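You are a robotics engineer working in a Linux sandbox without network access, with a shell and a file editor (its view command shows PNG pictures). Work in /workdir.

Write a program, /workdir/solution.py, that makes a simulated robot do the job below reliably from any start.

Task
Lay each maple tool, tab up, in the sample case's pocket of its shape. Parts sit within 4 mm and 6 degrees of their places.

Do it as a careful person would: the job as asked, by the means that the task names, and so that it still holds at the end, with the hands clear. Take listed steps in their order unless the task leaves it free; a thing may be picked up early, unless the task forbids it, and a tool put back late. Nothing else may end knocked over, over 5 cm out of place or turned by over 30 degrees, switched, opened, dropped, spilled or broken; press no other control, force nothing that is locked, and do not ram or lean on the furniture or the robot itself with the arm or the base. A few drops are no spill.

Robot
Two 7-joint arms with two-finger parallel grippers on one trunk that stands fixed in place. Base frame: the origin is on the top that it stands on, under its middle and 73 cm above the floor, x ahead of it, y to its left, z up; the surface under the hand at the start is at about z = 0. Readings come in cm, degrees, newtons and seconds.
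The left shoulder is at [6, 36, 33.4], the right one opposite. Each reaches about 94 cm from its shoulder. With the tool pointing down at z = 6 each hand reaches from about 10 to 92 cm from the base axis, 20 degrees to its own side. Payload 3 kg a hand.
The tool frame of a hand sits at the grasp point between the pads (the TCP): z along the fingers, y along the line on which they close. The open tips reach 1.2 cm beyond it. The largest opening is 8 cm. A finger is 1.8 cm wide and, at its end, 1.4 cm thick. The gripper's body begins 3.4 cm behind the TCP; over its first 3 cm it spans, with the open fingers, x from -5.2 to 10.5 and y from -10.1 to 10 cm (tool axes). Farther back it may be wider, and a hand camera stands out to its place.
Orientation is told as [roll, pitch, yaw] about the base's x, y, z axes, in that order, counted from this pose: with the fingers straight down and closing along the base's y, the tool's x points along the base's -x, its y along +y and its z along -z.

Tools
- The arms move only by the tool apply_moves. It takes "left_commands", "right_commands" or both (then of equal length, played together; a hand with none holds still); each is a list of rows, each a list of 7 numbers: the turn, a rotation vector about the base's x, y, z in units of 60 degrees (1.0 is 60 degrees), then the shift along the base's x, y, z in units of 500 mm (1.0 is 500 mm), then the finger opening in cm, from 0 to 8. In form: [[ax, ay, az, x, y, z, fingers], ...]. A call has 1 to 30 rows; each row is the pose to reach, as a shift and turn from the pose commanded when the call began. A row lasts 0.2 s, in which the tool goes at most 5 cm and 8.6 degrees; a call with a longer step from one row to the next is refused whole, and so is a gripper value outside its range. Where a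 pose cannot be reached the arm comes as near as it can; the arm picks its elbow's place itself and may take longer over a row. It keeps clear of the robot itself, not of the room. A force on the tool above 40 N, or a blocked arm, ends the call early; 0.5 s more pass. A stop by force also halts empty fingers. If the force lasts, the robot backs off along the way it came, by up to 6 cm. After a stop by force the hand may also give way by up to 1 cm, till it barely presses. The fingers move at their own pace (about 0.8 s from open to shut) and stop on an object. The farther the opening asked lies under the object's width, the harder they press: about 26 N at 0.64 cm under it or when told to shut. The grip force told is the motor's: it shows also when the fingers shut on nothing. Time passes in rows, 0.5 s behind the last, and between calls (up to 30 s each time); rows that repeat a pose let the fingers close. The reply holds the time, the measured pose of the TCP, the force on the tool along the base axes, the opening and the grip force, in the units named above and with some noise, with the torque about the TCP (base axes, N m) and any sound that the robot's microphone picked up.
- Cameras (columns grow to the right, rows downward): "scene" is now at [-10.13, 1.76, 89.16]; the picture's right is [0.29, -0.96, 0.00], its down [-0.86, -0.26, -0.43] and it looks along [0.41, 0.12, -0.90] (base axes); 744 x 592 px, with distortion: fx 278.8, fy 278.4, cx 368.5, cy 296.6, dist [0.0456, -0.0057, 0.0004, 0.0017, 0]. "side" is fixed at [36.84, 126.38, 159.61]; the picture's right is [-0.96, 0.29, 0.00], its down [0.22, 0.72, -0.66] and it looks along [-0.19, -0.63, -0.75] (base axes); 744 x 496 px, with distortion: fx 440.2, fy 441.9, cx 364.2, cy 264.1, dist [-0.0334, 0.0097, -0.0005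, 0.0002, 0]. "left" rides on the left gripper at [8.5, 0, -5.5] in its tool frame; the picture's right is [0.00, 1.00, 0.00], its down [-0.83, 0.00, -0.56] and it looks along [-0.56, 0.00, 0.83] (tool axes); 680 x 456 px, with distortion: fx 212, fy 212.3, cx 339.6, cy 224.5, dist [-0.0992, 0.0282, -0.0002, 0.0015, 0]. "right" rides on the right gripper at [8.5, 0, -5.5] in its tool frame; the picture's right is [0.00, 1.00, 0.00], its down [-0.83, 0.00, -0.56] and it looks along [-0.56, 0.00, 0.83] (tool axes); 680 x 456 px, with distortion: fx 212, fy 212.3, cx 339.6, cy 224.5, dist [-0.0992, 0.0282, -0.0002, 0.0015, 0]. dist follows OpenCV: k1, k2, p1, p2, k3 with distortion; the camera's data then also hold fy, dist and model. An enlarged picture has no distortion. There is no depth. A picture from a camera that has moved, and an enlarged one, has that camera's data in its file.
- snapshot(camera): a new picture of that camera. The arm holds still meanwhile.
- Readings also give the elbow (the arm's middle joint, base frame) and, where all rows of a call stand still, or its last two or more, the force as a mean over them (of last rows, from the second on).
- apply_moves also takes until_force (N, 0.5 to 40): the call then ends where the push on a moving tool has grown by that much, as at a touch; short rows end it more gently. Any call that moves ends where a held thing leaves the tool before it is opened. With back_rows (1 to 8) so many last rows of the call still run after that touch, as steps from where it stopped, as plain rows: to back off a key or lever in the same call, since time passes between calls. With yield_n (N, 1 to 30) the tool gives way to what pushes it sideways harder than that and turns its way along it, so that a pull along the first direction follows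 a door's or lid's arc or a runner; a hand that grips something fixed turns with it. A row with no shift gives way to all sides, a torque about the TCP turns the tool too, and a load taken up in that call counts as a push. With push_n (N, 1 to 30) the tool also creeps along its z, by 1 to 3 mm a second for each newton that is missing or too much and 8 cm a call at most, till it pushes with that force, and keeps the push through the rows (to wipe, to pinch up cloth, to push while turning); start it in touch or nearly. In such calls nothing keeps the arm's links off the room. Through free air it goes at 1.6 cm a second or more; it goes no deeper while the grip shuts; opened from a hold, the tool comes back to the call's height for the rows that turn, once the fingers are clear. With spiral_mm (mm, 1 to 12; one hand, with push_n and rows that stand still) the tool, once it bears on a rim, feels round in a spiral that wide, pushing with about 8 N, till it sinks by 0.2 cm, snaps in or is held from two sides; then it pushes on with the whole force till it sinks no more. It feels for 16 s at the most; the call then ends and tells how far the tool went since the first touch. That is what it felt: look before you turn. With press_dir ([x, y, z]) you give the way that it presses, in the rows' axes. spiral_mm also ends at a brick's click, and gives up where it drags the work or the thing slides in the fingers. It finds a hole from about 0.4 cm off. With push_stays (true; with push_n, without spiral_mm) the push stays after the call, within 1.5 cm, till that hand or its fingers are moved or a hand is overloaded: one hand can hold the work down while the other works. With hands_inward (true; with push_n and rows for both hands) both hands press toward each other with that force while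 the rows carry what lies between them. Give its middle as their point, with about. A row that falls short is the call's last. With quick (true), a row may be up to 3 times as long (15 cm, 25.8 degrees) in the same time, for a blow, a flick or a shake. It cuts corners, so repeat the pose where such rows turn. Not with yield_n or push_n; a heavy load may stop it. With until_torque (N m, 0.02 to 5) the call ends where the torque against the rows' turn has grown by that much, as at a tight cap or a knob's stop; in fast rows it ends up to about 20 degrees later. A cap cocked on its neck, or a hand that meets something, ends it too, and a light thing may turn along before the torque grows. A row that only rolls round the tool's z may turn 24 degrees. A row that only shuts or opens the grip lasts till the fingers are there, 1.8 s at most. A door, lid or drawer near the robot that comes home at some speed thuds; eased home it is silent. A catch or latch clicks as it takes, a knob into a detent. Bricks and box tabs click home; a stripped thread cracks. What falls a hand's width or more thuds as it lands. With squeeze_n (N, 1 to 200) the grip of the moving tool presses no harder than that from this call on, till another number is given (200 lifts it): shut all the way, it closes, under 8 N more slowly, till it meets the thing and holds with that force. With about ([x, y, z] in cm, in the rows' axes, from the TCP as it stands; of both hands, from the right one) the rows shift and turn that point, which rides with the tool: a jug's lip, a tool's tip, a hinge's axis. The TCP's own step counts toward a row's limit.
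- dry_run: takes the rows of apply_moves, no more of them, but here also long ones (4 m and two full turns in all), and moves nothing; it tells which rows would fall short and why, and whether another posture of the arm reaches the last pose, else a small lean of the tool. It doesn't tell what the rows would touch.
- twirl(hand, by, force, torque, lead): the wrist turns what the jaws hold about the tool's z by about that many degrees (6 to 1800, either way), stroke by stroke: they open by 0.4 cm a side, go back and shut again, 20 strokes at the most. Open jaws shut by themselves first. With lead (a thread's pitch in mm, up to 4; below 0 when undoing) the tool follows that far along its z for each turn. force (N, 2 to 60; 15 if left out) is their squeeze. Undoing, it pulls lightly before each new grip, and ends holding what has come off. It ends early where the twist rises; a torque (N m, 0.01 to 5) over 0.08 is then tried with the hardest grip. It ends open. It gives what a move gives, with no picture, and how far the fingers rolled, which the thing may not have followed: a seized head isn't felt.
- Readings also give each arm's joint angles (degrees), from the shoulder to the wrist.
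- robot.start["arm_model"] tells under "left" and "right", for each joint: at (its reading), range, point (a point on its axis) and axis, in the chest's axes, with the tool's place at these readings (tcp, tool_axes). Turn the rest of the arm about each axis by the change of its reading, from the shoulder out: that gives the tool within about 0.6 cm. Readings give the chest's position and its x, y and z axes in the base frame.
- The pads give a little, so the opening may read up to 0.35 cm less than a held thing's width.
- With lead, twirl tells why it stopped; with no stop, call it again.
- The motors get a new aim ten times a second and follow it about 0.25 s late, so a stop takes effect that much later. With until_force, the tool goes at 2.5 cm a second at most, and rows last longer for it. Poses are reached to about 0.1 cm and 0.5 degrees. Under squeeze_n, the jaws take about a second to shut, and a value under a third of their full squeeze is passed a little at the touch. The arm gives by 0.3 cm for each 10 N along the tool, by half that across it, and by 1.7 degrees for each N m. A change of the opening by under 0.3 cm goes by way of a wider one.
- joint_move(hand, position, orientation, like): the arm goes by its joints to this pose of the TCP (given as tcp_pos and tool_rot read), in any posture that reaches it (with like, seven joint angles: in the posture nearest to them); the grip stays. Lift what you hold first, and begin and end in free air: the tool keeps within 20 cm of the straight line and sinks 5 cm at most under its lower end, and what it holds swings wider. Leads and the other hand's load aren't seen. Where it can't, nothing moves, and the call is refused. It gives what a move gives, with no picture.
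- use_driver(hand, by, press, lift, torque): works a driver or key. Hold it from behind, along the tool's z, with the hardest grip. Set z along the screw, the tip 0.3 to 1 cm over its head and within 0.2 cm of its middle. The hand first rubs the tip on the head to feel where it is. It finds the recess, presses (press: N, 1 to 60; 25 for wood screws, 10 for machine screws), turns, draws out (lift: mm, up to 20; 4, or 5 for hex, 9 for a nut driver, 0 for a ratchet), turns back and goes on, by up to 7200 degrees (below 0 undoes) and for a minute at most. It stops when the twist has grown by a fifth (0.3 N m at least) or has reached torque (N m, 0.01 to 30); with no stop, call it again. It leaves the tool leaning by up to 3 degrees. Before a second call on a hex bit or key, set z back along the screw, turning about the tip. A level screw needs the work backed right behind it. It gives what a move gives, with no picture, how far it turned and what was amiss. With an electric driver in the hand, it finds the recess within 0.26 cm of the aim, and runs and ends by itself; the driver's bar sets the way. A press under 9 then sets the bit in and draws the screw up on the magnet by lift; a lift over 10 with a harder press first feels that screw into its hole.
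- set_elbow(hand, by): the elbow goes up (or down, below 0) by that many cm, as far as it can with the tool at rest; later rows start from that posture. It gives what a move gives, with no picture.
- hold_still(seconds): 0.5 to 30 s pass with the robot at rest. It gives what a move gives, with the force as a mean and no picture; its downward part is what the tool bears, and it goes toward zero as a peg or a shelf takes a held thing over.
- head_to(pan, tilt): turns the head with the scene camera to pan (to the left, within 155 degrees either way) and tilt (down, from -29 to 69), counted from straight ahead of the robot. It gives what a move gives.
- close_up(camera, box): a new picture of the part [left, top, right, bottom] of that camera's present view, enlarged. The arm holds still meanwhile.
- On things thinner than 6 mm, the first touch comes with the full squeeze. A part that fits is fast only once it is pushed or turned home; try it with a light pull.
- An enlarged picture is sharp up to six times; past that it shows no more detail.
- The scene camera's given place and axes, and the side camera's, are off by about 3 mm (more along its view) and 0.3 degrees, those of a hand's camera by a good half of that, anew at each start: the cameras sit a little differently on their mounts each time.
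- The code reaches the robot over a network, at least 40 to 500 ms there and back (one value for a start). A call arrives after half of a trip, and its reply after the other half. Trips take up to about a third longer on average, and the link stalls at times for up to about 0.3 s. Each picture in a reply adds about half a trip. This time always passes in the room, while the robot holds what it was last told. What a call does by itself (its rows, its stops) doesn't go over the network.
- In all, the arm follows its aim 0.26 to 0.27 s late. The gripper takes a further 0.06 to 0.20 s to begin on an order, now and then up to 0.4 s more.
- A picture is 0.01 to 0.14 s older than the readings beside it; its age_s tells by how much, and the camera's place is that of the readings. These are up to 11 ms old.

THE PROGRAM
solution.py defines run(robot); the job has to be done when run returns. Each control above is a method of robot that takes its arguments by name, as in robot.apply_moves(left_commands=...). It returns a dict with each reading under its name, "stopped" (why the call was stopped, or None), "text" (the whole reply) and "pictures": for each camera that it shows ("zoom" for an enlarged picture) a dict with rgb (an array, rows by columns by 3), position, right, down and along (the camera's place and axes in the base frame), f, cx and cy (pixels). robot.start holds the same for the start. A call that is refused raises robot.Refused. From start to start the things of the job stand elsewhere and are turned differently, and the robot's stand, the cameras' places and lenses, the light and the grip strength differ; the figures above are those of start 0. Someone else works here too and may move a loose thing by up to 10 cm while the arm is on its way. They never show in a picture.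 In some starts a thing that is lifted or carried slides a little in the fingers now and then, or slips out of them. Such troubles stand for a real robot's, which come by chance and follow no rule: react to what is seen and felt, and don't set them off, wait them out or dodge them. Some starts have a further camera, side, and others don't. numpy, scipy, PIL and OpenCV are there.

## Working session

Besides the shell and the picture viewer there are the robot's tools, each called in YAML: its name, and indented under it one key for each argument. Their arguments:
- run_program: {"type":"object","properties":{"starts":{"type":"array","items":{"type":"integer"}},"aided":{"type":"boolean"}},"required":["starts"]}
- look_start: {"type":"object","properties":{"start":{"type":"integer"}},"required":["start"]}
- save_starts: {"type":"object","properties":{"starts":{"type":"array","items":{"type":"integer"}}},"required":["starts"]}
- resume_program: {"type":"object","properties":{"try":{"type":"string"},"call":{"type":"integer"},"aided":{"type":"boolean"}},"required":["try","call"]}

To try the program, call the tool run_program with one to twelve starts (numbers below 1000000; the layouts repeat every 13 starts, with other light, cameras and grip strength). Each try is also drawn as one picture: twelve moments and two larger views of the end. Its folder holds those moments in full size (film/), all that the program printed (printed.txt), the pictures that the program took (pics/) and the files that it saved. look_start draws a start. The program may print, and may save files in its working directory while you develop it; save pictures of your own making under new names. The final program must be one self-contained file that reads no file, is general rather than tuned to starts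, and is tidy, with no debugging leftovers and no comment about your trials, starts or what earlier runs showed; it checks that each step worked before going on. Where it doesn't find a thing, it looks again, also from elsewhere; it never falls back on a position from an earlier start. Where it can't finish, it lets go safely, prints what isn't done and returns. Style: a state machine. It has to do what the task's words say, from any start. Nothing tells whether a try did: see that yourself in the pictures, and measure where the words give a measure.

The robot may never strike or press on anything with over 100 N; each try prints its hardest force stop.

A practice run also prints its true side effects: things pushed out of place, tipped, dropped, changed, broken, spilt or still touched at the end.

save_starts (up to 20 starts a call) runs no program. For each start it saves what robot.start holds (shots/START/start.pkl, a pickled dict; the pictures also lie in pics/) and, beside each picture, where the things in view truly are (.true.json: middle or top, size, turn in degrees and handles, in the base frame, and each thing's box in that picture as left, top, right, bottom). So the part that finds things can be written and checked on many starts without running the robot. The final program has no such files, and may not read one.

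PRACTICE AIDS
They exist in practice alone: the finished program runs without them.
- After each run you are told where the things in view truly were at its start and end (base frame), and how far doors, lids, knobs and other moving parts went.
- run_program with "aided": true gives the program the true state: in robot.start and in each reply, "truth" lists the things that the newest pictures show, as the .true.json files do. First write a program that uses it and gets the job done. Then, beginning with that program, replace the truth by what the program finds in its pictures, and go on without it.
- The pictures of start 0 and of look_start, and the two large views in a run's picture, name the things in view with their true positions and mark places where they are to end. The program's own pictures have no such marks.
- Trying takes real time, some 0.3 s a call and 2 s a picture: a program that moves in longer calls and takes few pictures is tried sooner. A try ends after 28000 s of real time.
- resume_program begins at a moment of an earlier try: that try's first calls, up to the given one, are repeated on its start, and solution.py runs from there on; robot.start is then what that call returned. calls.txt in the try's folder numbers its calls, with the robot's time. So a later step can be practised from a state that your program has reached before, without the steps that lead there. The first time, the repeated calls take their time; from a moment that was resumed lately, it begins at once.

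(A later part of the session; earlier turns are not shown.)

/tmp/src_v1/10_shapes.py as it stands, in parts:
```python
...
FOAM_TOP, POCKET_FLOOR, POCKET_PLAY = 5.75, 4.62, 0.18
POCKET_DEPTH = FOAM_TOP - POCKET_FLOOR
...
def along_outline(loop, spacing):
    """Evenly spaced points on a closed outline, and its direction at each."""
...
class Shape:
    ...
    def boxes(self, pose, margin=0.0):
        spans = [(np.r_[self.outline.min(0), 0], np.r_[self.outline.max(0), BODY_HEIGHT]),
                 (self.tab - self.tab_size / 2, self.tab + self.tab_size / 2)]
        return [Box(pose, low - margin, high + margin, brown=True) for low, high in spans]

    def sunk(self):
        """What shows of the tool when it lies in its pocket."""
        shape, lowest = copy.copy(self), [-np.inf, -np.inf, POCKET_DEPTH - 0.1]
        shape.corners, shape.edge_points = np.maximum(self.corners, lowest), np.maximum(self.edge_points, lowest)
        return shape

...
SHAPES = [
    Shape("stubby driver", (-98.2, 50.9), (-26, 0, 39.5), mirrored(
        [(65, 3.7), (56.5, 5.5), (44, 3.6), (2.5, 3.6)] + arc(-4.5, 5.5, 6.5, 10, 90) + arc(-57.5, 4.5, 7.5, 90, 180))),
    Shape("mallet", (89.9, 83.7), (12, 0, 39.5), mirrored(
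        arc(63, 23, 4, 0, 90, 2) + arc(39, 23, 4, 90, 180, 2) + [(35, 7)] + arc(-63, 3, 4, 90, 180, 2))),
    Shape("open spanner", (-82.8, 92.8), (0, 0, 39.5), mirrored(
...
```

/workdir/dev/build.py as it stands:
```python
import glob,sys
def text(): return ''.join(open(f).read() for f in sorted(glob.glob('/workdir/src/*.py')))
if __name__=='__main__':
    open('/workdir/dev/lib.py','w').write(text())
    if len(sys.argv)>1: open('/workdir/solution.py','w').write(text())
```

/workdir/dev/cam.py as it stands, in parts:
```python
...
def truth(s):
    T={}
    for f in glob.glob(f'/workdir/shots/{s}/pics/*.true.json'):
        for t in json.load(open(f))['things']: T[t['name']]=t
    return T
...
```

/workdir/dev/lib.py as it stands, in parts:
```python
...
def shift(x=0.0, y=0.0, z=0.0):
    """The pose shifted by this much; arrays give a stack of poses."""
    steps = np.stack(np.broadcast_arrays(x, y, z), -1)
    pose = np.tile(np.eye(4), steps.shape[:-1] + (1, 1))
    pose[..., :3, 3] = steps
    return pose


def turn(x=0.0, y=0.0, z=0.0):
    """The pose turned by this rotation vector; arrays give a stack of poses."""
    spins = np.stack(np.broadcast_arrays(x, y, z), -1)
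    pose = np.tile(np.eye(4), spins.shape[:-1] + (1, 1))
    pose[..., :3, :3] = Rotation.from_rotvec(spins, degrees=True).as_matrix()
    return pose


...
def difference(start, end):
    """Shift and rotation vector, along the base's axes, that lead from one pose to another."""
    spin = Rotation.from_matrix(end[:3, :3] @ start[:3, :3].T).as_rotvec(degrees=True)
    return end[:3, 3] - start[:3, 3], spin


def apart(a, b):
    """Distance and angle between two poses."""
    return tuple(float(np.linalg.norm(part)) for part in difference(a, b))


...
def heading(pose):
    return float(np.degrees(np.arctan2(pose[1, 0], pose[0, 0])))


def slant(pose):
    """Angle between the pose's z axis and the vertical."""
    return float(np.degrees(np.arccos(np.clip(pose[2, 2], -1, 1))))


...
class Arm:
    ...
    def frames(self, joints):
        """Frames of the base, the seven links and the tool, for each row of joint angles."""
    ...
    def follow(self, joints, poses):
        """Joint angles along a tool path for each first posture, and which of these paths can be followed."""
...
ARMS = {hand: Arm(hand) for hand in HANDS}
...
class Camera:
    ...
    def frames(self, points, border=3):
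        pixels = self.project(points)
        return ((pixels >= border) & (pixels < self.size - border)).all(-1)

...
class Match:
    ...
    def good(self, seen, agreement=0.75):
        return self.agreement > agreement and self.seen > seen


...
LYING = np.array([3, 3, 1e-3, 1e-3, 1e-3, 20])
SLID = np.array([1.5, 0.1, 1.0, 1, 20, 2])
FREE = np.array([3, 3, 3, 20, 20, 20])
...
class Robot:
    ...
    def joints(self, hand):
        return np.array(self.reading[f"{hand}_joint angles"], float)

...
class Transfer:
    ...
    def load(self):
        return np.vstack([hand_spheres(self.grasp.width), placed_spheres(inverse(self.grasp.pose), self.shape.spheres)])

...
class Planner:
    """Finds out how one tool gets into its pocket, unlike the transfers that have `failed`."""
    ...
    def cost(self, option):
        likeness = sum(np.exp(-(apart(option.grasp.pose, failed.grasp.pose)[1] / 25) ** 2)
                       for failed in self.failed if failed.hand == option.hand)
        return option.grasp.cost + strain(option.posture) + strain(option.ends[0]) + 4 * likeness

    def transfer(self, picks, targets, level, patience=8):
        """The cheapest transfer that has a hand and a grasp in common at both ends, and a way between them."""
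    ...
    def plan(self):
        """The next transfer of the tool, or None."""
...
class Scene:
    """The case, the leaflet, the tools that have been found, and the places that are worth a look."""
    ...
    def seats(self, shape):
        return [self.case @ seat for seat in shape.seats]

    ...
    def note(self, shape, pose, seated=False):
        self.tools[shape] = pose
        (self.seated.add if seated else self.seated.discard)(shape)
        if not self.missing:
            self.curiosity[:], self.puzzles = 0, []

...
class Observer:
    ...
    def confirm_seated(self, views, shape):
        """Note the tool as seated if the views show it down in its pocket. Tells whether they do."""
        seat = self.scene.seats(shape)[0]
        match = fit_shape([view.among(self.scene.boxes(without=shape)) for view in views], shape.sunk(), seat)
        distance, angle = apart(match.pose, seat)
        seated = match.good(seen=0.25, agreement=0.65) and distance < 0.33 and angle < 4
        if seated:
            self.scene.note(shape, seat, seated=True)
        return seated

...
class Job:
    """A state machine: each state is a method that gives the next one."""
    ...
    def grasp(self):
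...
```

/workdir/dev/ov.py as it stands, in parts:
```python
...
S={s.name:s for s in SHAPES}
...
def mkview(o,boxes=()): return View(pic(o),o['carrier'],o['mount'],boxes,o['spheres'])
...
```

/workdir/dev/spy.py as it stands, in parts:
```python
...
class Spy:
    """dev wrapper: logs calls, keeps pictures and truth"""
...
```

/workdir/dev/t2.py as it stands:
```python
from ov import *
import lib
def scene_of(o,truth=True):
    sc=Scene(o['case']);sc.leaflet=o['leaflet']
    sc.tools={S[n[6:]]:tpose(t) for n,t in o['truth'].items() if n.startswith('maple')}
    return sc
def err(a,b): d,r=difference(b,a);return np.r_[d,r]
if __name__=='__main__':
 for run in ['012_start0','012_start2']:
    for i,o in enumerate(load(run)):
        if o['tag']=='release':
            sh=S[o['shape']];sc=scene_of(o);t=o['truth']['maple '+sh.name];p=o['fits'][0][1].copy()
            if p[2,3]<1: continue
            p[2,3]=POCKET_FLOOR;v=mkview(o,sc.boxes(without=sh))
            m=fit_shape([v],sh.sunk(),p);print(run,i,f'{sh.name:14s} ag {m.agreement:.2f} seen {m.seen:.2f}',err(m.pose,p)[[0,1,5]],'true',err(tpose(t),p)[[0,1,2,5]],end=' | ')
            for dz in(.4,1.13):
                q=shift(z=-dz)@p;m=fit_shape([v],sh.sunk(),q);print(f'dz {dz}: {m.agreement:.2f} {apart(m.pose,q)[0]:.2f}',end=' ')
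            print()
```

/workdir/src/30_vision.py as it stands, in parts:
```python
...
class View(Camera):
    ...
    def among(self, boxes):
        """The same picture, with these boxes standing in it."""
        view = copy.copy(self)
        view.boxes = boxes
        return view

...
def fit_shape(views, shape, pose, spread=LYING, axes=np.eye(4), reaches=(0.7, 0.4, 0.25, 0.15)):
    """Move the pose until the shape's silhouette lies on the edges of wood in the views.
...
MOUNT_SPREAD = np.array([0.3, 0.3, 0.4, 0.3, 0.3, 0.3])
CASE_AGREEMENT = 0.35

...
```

View /workdir/v/a.png

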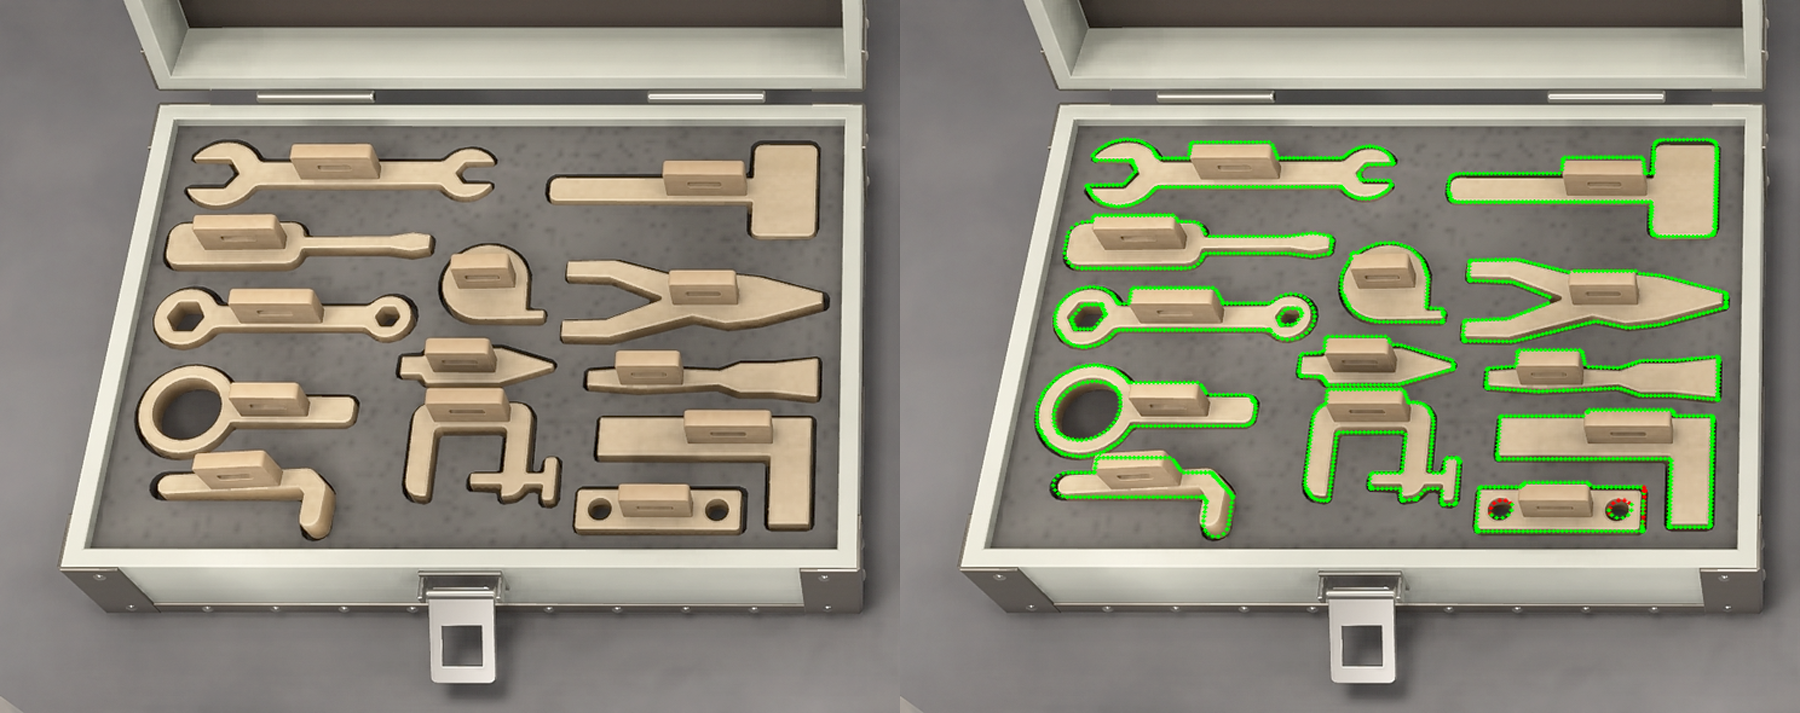

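```bash
cd /workdir; python - <<'E'
def sub(p,a,b):
    s=open(p).read();assert s.count(a)==1,(p,a,s.count(a));open(p,'w').write(s.replace(a,b))
sub('src/10_shapes.py','''        shape, lowest = copy.copy(self), [-np.inf, -np.inf, POCKET_DEPTH - 0.1]
        shape.corners, shape.edge_points = np.maximum(self.corners, lowest), np.maximum(self.edge_points, lowest)
        return shape''','''        shape, outline = copy.deepcopy(self), cKDTree(along_outline(self.outline, 0.02)[0])
        for points in (shape.corners, shape.edge_points):
            outer = outline.query(points[:, :2])[0] < 0.03
            points[outer, 2] = np.maximum(points[outer, 2], POCKET_DEPTH - SUNK)
        return shape''')
sub('src/30_vision.py','CASE_AGREEMENT = 0.35','CASE_AGREEMENT = 0.55')
E
python dev/build.py; cd dev; export OMP_NUM_THREADS=1 OPENBLAS_NUM_THREADS=1
cat > t4.py <<'E'
from t2 import *
A=[];B=[]
for run in ['012_start0','012_start2']:
    O=load(run)
    for i,o in enumerate(O):
        if o['tag']=='release' and o['fits'][0][1][2,3]>1:
            sh=S[o['shape']];sc=scene_of(o);p=o['fits'][0][1].copy();p[2,3]=POCKET_FLOOR;A.append((mkview(o,sc.boxes(without=sh)),sh,p))
    sc=Scene();sc.case=o['case'];sc.leaflet=o['leaflet'];sc.tools={sh:sc.seats(sh)[0] for sh in SHAPES};v=mkview(o)
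    B+=[(v.among(sc.boxes(without=sh)),sh,sc.tools[sh]) for sh in SHAPES]
    del O
for k in(.1,.25,.4):
    lib.SUNK=k
    for L in(A,B):
        M=[fit_shape([v],sh.sunk(),p) for v,sh,p in L]
        print(k,' '.join(f'{m.agreement*100:.0f}' for m in M));print('   ',' '.join(f'{apart(m.pose,l[2])[0]*100:.0f}' for m,l in zip(M,L)))
E
sed -i 's/sc=Scene(o\[.case.\]);/sc=Scene();sc.case=o["case"];/' t2.py; python t4.py
```

```text
0.1 83 95 91 79 87 90 92 97 96 95 91 92 96 93 92 87 96 93 97 94 76 100 96 94 97
    10 12 9 11 18 3 7 5 5 14 12 3 9 8 10 2 9 12 10 13 7 4 7 7 15
0.1 91 86 87 84 91 77 66 87 79 95 100 59 64 97 75 73 87 95 77 73 73 84 88 100 73 64
    17 22 17 13 16 22 4 6 17 17 10 29 22 17 24 13 5 11 20 5 5 14 19 11 18 18
0.25 99 99 98 96 89 86 92 98 97 99 96 96 99 100 96 92 98 99 97 95 92 100 98 98 98
    8 15 11 12 10 3 6 8 5 15 12 2 7 10 8 9 2 6 9 1 2 4 2 3 14
0.25 99 92 92 95 98 84 93 98 93 92 98 66 83 96 87 92 92 95 83 94 96 91 91 98 86 74
    7 15 10 6 13 2 5 4 11 6 13 30 10 5 12 8 9 9 7 9 3 5 4 11 13 16
0.4 100 99 98 95 89 88 97 98 98 99 97 96 100 99 98 96 100 99 97 95 97 100 98 97 98
    8 15 11 11 8 5 7 8 5 15 12 2 7 10 8 10 2 6 9 1 1 2 2 4 14
0.4 99 87 94 95 98 84 92 100 95 91 98 67 84 96 84 94 92 95 83 93 96 94 91 98 86 79
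    7 14 10 6 13 2 5 4 11 7 14 30 12 5 13 8 9 9 7 9 3 5 4 11 13 16
```

```bash
cd /workdir; sed -i 's/POCKET_DEPTH - SUNK/POCKET_DEPTH - 0.35/' src/10_shapes.py; sed -i 's/match.good(seen=0.25, agreement=0.65) and distance < 0.33 and angle < 4/match.good(seen=0.25) and distance < 0.28 and angle < 4/' src/58_observer.py; python dev/build.py; ls runs/012_start2/pics | sed -n '1,6p;70,74p'; head -3 runs/012_start2/calls.txt; sed -n '74,78p' runs/012_start2/calls.txt
cat > dev/devrun.py <<'E'
"""dev wrapper round the real job: logs truth beside the estimates and keeps the views"""
import pickle,time,traceback,lib
from lib import *
from spy import Spy
np.set_printoptions(precision=2,suppress=True,linewidth=170)
def tpose(t): return shift(*t['centre'][:2],t['foot_top_z'][0] if t.get('tilt',0)<2 else t['centre'][2]-1.75)@turn(z=t['yaw'])
def err(a,b): d,r=difference(b,a);return np.r_[d,r]
def go(link,keep=True,setup=None):
    link=Spy(link);J=Job(link);R=J.robot;T=link.T;out=[]
    orig=R.view
    def view(camera,picture,boxes):
        v=orig(camera,picture,boxes);v.idx=len(out);v.call=link.n
        pic={k:x for k,x in picture.items() if k!='rgb'};pic['jpg']=cv2.imencode('.png',picture['rgb'])[1] if keep else None
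        out.append(dict(tag=J.tag,call=link.n,hand=camera,pic=pic,carrier=v.carrier,mount=v.mount,spheres=v.spheres,truth=dict(T),
            held=J.held,shape=J.transfer and J.transfer.shape.name,case=J.scene.case,leaflet=J.scene.leaflet,tools={s.name:p for s,p in J.scene.tools.items()},fits=[]))
        return v
    R.view=view
    fs=lib.fit_shape
    def fit(views,shape,pose,spread=LYING,*a,**k):
        m=fs(views,shape,pose,spread,*a,**k);t=T.get('maple '+shape.name)
        out[views[-1].idx]['fits'].append((shape.name,pose,m.pose,m.agreement,m.seen))
        if J.tag not in('survey','search','look','examine') or m.good(.45):
            link.note('fit',shape.name,'view',views[-1].idx,'SLID' if spread is SLID else 'FREE' if spread is FREE else '',f'ag {m.agreement:.2f} seen {m.seen:.2f} moved',err(m.pose,pose),*(('err',err(m.pose,tpose(t)),'tilt',t.get('tilt')) if t else ()))
        return m
    lib.fit_shape=fit
    fr=lib.fit_rim
    def rim(views,r,pose,*a,**k):
        p,m,g=fr(views,r,pose,*a,**k);link.note('rim',len(r),p[:3,3],round(heading(p),2),'mount',err(m,views[0].mount),round(g,2));return p,m,g
    lib.fit_rim=rim
    mv=R.move
    def move(hand,poses,*a,**k):
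        q=ARMS[hand].follow(R.joints(hand),poses)[0][0,-1] if len(poses)>5 else None
        mv(hand,poses,*a,**k)
        if q is not None: link.note('drift',(R.joints(hand)-q).round(1),'elbow',np.linalg.norm(np.diff(ARMS[hand].frames([q,R.joints(hand)])[:,4,:3,3],axis=0)).round(1))
    R.move=move
    def wrap(obj,name):
        f=getattr(obj,name)
        def g(*a,**k):
            old=J.tag;J.tag=name;t0=time.process_time();tr=J.transfer
            if name!='look': link.note('STATE',name,tr.shape.name if tr else '')
            try: r=f(*a,**k)
            except Setback as e: link.note('SETBACK',name,e);raise
            finally:
                if name=='look': J.tag=old
            if J.transfer is not tr and J.transfer:
                tr=J.transfer;link.note('PLAN',tr.shape.name,tr.hand,'w',round(tr.grasp.width,1),'gcost',round(tr.grasp.cost,1),'slant',round(180-slant(tr.grasp.pose)),'to',tr.target[:3,3],tr.posture.round(),'level' if tr.path is not None else 'JOINTS','cpu',round(time.process_time()-t0,1))
            if name=='look': link.note('missing',[s.name for s in J.scene.missing],'puzzles',[p.round(1) for p in J.scene.puzzles])
            return r
        g.__name__=name;setattr(obj,name,g)
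    J.tag=''
    for n in STATES:
        if hasattr(J,n): wrap(J,n)
    wrap(J.observer,'look')
    if setup: setup(J,link)
    try: J.run()
    except Exception: traceback.print_exc(file=link.f);link.f.flush();print(traceback.format_exc())
    link.note('cpu',time.process_time())
    pickle.dump(out,open('out.pkl','wb'))
STATES='clear_view find_case calibrate survey search choose approach grasp carry seat set_down release recover inspect retire report examine take_back let_go right drag'.split()
E
cat > dev/feas.py <<'E'
from cam import *
from lib import *
import time,sys
np.set_printoptions(precision=1,suppress=True,linewidth=150)
S={s.name:s for s in SHAPES}
def tpose(t): return shift(*t['centre'][:2])@turn(z=t['yaw'])
LEAF={0:(63.8,-22.6,-91),3:(65.9,-24.6,-90),4:(64,-45,-90),5:(61.8,-48.2,-91),8:(64,-45,-90),9:(65,-42.1,-90),11:(64,-45,-90)}
def world(s):
    T=truth(s);sc=Scene();sc.case=tpose(T['sample case'])
    l=T.get('leaflet');x,y,a=(*l['centre'][:2],l['yaw']) if l else LEAF[s]
    sc.leaflet=shift(x,y)@turn(z=a)@shift(0,-9.65)
    sc.tools={sh:tpose(T['maple '+sh.name]) for sh in SHAPES}
    return sc
if __name__=='__main__':
  rng=np.random.default_rng(0)
  for s in map(int,sys.argv[1:]):
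    sc=world(s)
    for sh in SHAPES:
      for k in range(4):
        t0=time.time();p=sc.tools[sh];P=Planner(sc,sh,[],rng);tr=P.plan();tm=round(time.time()-t0,1)
        if tr is None: print(s,sh.name,p[:2,3],round(heading(p)),'NONE',tm,flush=True);break
        c=P.cost(tr)
        if c>7 or not tr.to_pocket or k or tr.path is None: print(s,sh.name,p[:2,3],round(heading(p)),tr.hand,round(tr.grasp.cost,1),round(c,1),tr.posture.round(),'' if tr.to_pocket else 'stage','JOINTS' if tr.path is None else '',tr.target[:2,3],tm,flush=True)
        sc.tools[sh]=tr.target
        if tr.to_pocket: break
      sc.tools[sh]=sc.seats(sh)[0]
E
cd dev; export OMP_NUM_THREADS=1 OPENBLAS_NUM_THREADS=1; (timeout 550 python feas.py 0 1 2 3 4 5 6 > /tmp/f1.txt 2>&1 &  timeout 550 python feas.py 7 8 9 10 11 12 > /tmp/f2.txt 2>&1; wait); cat /tmp/f1.txt /tmp/f2.txt
```

```text
000_left.json
000_left.png
000_right.json
000_right.png
000_scene.json
000_scene.png
083_zoom.png
084_zoom.json
084_zoom.png
085_zoom.json
085_zoom.png
1 1.5 s apply_moves
2 3.2 s apply_moves
3 5.6 s joint_move
74 118.0 s joint_move
75 120.2 s joint_move
76 120.4 s close_up
77 121.4 s apply_moves
78 123.3 s apply_moves
0 stubby driver [ 16.8 -25. ] -55 left 4.7 5.1 [  78.   30.    2.  120.   40.   27. -102.] stage  [ 13.7 -13.2] 0.3
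0 stubby driver [ 13.7 -13.2] -144 left 3.8 4.8 [ 75.  21.   2. 133.   5.  35.  18.]   [37.6 29.8] 0.5
0 mallet [12.  51.7] -26 left 6.3 8.3 [-65.   0.  -0. 169.  -1.  51.  -0.] stage  [12.1 75.6] 0.3
0 mallet [12.1 75.6] -93 left 3.0 3.3 [-81.   9.   0. 157.   0.  13. -84.]   [40.9 11. ] 0.4
0 angle key [45.2 -6.2] -67 left 0.0 0.0 [ 46.  30.   0. 120.   0.  30. -21.] stage  [ 35.  -12.1] 1.8
0 angle key [ 35.  -12.1] 158 right 3.3 4.9 [ 50.   9.  -2. 157. -92.  37. -23.]   [23.8 30.5] 0.8
1 stubby driver [ 11.6 -50.9] -120 right 7.2 8.9 [-45.   5.  -2. 168. -15.  57.  -3.] stage  [  6.9 -64.5] 0.4
1 stubby driver [  6.9 -64.5] 127 right 3.8 5.4 [-91.   1.   7. 167.  27.  19.  32.]   [37.6 -0.2] 0.5
1 mallet [ 4.6 20.1] -108 right 1.7 2.8 [ 82.  26.   4. 131. -64.   7.  75.] stage JOINTS [ 14.9 -63.1] 5.7
1 mallet [ 14.9 -63.1] -73 right 5.5 8.6 [-58.   2. -22. 164.  63.  35.  24.]   [ 40.9 -19. ] 0.8
1 open spanner [ 21.9 -36.6] 150 right 4.2 9.5 [-16.   6.   2. 165.  14.  58.   3.] stage  [ 15.7 -64.8] 1.2
1 open spanner [ 15.7 -64.8] -36 right 4.7 6.3 [ -83.    3.    8.  163.   30.   31. -157.]   [41.8 -1.7] 0.7
1 tape measure [18.7 29.6] 45 left 7.2 9.2 [ 37.   5.  -1. 167.  -8.  58.  -2.]   [ 35.5 -10. ] 0.4
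1 dusting brush [ 52.8 -25.3] -55 NONE 9.7
1 pocket level [59.  -4.4] -92 left 10.4 11.6 [-12.  60.  44.  94.  25.  51.  61.] stage  [33.9 43. ] 10.5
1 pocket level [33.9 43. ] 166 left 0.8 2.8 [-12.  -0.  -3. 169. -14.  21. -15.]   [ 23.6 -18.9] 1.1
2 mallet [24.6 49.4] 70 left 5.5 8.1 [-21.  -1.  -7. 168. -36.  39. -15.]   [40.9 11. ] 0.3
2 open spanner [ 17.8 -24.1] -106 left 1.7 2.4 [ 80.  32.   2. 122.  42.  11. -65.] stage  [ 25.7 -14. ] 0.4
2 open spanner [ 25.7 -14. ] -86 left 3.8 5.9 [ 69.  24.   0. 130. -24.  24.  95.]   [41.8 28.3] 0.4
2 angle key [ 9.7 -9.3] 69 left 0.0 0.9 [ 43.  21.  38. 145. -35.  22.   1.] stage  [ 17.3 -10.2] 0.7
2 angle key [ 17.3 -10.2] -25 right 3.3 5.2 [ 46.   5.   5. 163.  62.  44.  18.]   [23.8 30.5] 0.7
3 stubby driver [ 24.1 -20.3] 72 left 5.5 7.8 [43. 47. 29. 95.  2. 62. 48.]   [37.6 19.8] 0.6
3 mallet [ 8.1 21. ] -116 right 4.2 9.5 [  52.   30.   33.  129. -103.   23.  111.] stage JOINTS [ 22.8 -18.9] 7.0
3 mallet [ 22.8 -18.9] -33 left 3.0 4.3 [111.  38. -38. 117.  39.  38. 103.]   [40.9  1. ] 0.4
3 open spanner [  4.4 -15.3] 4 left 3.8 4.9 [ 52.  32.  39. 125. -28.  43.  25.] stage  [ 17.7 -19.2] 2.3
3 open spanner [ 17.7 -19.2] 101 left 3.8 4.8 [  77.   28.   -1.  123.   20.   31. -110.]   [41.8 18.3] 0.3
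4 stubby driver [ 11.8 -21.8] 123 left 2.1 3.1 [ 83.  27.  -1. 132. -56.   8.  79.] stage JOINTS [43.4 51.9] 10.3
4 stubby driver [43.4 51.9] 107 left 3.0 3.3 [ -19.   11.    0.  155.    0.   14. -182.]   [37.6  9.8] 0.4
4 open spanner [ 22.8 -35.2] -91 left 8.1 10.0 [44. 75. 47. 55. -9. 76. 70.] stage JOINTS [41.6 48.2] 2.8
4 open spanner [41.6 48.2] 49 left 6.3 7.8 [  3.  18. -10. 141. -32.  55. -22.]   [41.8  8.3] 1.0
5 mallet [ 5.3 22.1] -143 right 8.9 10.2 [ 84.  26.   3. 128. 118.  32.  29.] stage JOINTS [ 38.3 -39.3] 7.7
5 mallet [ 38.3 -39.3] -131 right 3.0 5.0 [ -8.   2.   0. 170.   0.   8.  33.]   [ 35.9 -14. ] 0.5
5 open spanner [ 24.5 -34.5] 113 right 6.3 8.4 [ 13.   2.  -2. 167. -10.  51.  -3.]   [36.8  3.3] 0.6
5 ring spanner [52.6 18.1] 176 left 5.5 7.7 [-34.  31.  48. 139.  26.  18.  71.]   [28.6  4.9] 1.9
5 magnifier [  8.9 -60.2] 179 right 3.3 5.5 [-59.   1. -10. 169. -58.  45. -14.] stage  [ 35.8 -44.1] 3.2
5 magnifier [ 35.8 -44.1] 126 right 0.8 2.3 [-17.   1.   4. 168.  19.  20.  23.]   [23.6  6. ] 0.8
5 dusting brush [  1.9 -20.4] 139 right 4.2 6.8 [119.   4.  -2. 169. -20.  56.  -3.] stage JOINTS [ 35.4 -48.8] 12.0
5 dusting brush [ 35.4 -48.8] 81 right 0.8 3.5 [-17.   4.  -8. 164.  35.  18.  41.]   [ 25.3 -15.5] 1.0
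6 stubby driver [  9.6 -55.3] -123 right 6.3 8.5 [-57.  -0.  -4. 170. -23.  49.  -6.] stage  [ 12.4 -64.3] 2.6
6 stubby driver [ 12.4 -64.3] 124 right 3.8 5.4 [-82.   2.   9. 166.  33.  17.  41.]   [ 37.6 -10.2] 0.5
6 tape measure [15.1 23.4] 30 left 7.2 8.7 [ 58.   7.  -0. 164.  -2.  59.  -1.]   [ 35.5 -20. ] 0.4
6 clamp [12.9 13.8] -2 left 4.7 8.4 [-34.  42.  88. 170. -66.  59.  30.]   [ 26.4 -20.5] 0.4
6 try square [52.6  4.9] 12 right 5.5 7.0 [ 46.  46.   3.  88. -28.  68. -38.]   [ 25.5 -30.8] 1.2
7 mallet [ 7.  57.5] -168 left 5.5 7.8 [-94.  -1.   1. 168.   7.  43.   3.]   [40.9 11. ] 0.4
7 tape measure [13.  25.4] -73 right 12.8 15.0 [ 105.   29.  -18.  124.  126.   21. -148.] stage  [22.1 -7.1] 7.1
7 tape measure [22.1 -7.1] -30 right 0.0 1.1 [ 61.   4.   0. 168.   0.   9. -89.]   [35.5 20. ] 0.7
7 magnifier [47.6 -7.1] 48 left 0.0 0.0 [ 45.  32.   0. 116.   0.  32. -87.] stage  [35.5 -8.3] 0.8
7 magnifier [35.5 -8.3] 49 right 1.7 2.5 [ 45.  17.  -1. 138.  -2.  45.  -4.]   [28.6 31. ] 0.6
7 clamp [54.8 40. ] 113 left 5.9 7.3 [-72.  37.  51. 140. -29.  20. -67.] stage  [41.4 70.8] 6.6
7 clamp [41.4 70.8] 115 left 4.7 6.3 [-72.  21.  23. 151.  -3.  -9. -23.]   [26.4 19.5] 0.6
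8 mallet [21.7 45.8] 3 left 3.3 4.6 [-19.   2.  -3. 166. -15.  51.  -5.] stage  [28.9 50.2] 0.4
8 mallet [28.9 50.2] 15 left 3.8 7.2 [ 74.  27. -74. 170.  73.  17.  33.]   [40.9 -9. ] 0.4
8 open spanner [ 11.9 -21.5] -78 right 5.8 10.5 [ -19.   65.   80.  166.  -72.   88. -141.] stage  [ 42. -50.] 9.2
8 open spanner [ 42. -50.] -132 right 3.8 5.0 [-17.  10. -12. 160. -43.   0.  57.]   [41.8  8.3] 0.5
8 tape measure [ 5.6 23. ] 4 left 8.9 11.0 [ 89.   3.   0. 168.   3.  59.   1.]   [35.5 -0. ] 0.4
8 magnifier [ 19.5 -50.6] 78 right 6.3 8.4 [-30.   2.  -4. 167. -18.  51.  -6.]   [28.6 11. ] 0.6
8 pocket level [17.5 24.1] -35 right 7.1 10.1 [ 97.  28. -16. 125.  18.  21. -78.]   [23.6 -8.9] 8.3
8 angle key [ 19.6 -36.9] -63 right 7.2 10.3 [ 13.   5.  -2. 167. -14.  57.  -3.] stage  [ 41.  -33.5] 1.1
8 angle key [ 41.  -33.5] 138 right 0.0 1.0 [  3.   5.   0. 166.   0.  10.  45.]   [23.8 10.5] 1.0
9 mallet [11.8 23.6] 2 right 7.2 9.6 [ 72.  31.   8. 133. -12. -14.  -2.]   [40.9 -9. ] 0.1
9 open spanner [ 22.9 -30. ] -82 right 6.3 8.5 [ 15.   1.   1. 167.   6.  51.   2.] stage  [ 43.6 -54.9] 0.9
9 open spanner [ 43.6 -54.9] 23 right 3.8 4.2 [ -25.   14.   -2.  146.   15.   29. -153.]   [41.8  8.3] 0.4
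9 pocket level [56.1  7.7] -46 left 13.7 14.8 [-34.  64.  53. 102.   5.  63.  49.] stage  [42.  53.6] 10.6
9 pocket level [42.  53.6] -39 left 0.0 0.1 [-26.  11.   0. 155.   0.  14. -65.]   [23.6 -8.9] 1.5
9 angle key [ 50.  -19.5] 70 right 6.9 8.9 [  3.  19.  -1. 148. 103.  56.  15.] stage  [ 37.2 -29. ] 11.0
9 angle key [ 37.2 -29. ] 86 right 0.8 2.7 [ 12.   2.   9. 168.  56.  11.  59.]   [23.8 10.5] 1.1
10 stubby driver [  2.5 -15.2] -71 left 6.3 9.0 [159.  47. -54. 123.   6.  52. -59.] stage JOINTS [11.  73.9] 27.8
10 stubby driver [11.  73.9] -127 left 3.8 5.1 [-82.  11.  -2. 154. -41.  12. -81.]   [37.6 29.8] 0.5
10 mallet [22.3 46.4] -19 left 6.3 7.8 [-47.   2.   5. 166.  23.  50.   7.] stage  [11.9 69.6] 0.5
10 mallet [11.9 69.6] 8 left 0.0 1.0 [-78.   5.   0. 165.   0.  10. -71.] stage  [19.  74.5] 2.7
10 mallet [19.  74.5] -52 left 3.0 3.1 [-70.  11.   0. 155.   0.  14. -32.]   [40.9 11. ] 0.5
10 open spanner [14.  -1.9] -95 left 3.0 3.3 [  78.    9.    0.  158.    0.   13. -107.] stage  [15.3 -7.6] 3.2
10 open spanner [15.3 -7.6] -163 left 3.8 5.7 [ 80.  15.  -3. 153.  -3.   2.   8.]   [41.8 28.3] 0.3
10 angle key [ 34.1 -31.2] 162 right 4.2 7.6 [  15.   -4.   -9.  170. -139.   19.  -19.]   [23.8 30.5] 0.6
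11 mallet [26.6 34.7] 172 left 8.9 12.6 [-145.   72.   63.  170.  -58.   63.   83.]   [40.9 -9. ] 0.4
11 open spanner [  8.6 -16.1] 107 left 6.3 8.0 [ 83.  26.  -4. 128.  68.  46.  38.]   [41.8  8.3] 0.3
12 mallet [20.6 25.6] 40 right 5.5 7.7 [ 38.  42.  36. 116.  14.  15. 100.]   [ 40.9 -19. ] 0.3
12 open spanner [ 22. -56.] -153 right 2.5 4.4 [-35.  -1.  -7. 169. -53.  36. -19.] stage  [ 14.4 -65.2] 1.0
12 open spanner [ 14.4 -65.2] 121 right 6.3 8.7 [-61.   4.   1. 164. -77.  41. -18.]   [41.8 -1.7] 0.6
12 pliers [ 26.6 -38.5] -160 right 4.2 7.4 [ 58.  -9. -64. 170. -28.  46.   2.]   [ 34.5 -20. ] 0.5
12 angle key [  5.5 -23.1] -54 right 4.0 8.4 [ -12.   86.   78.  170.  -82.  112. -144.]   [23.8  0.5] 8.2
```

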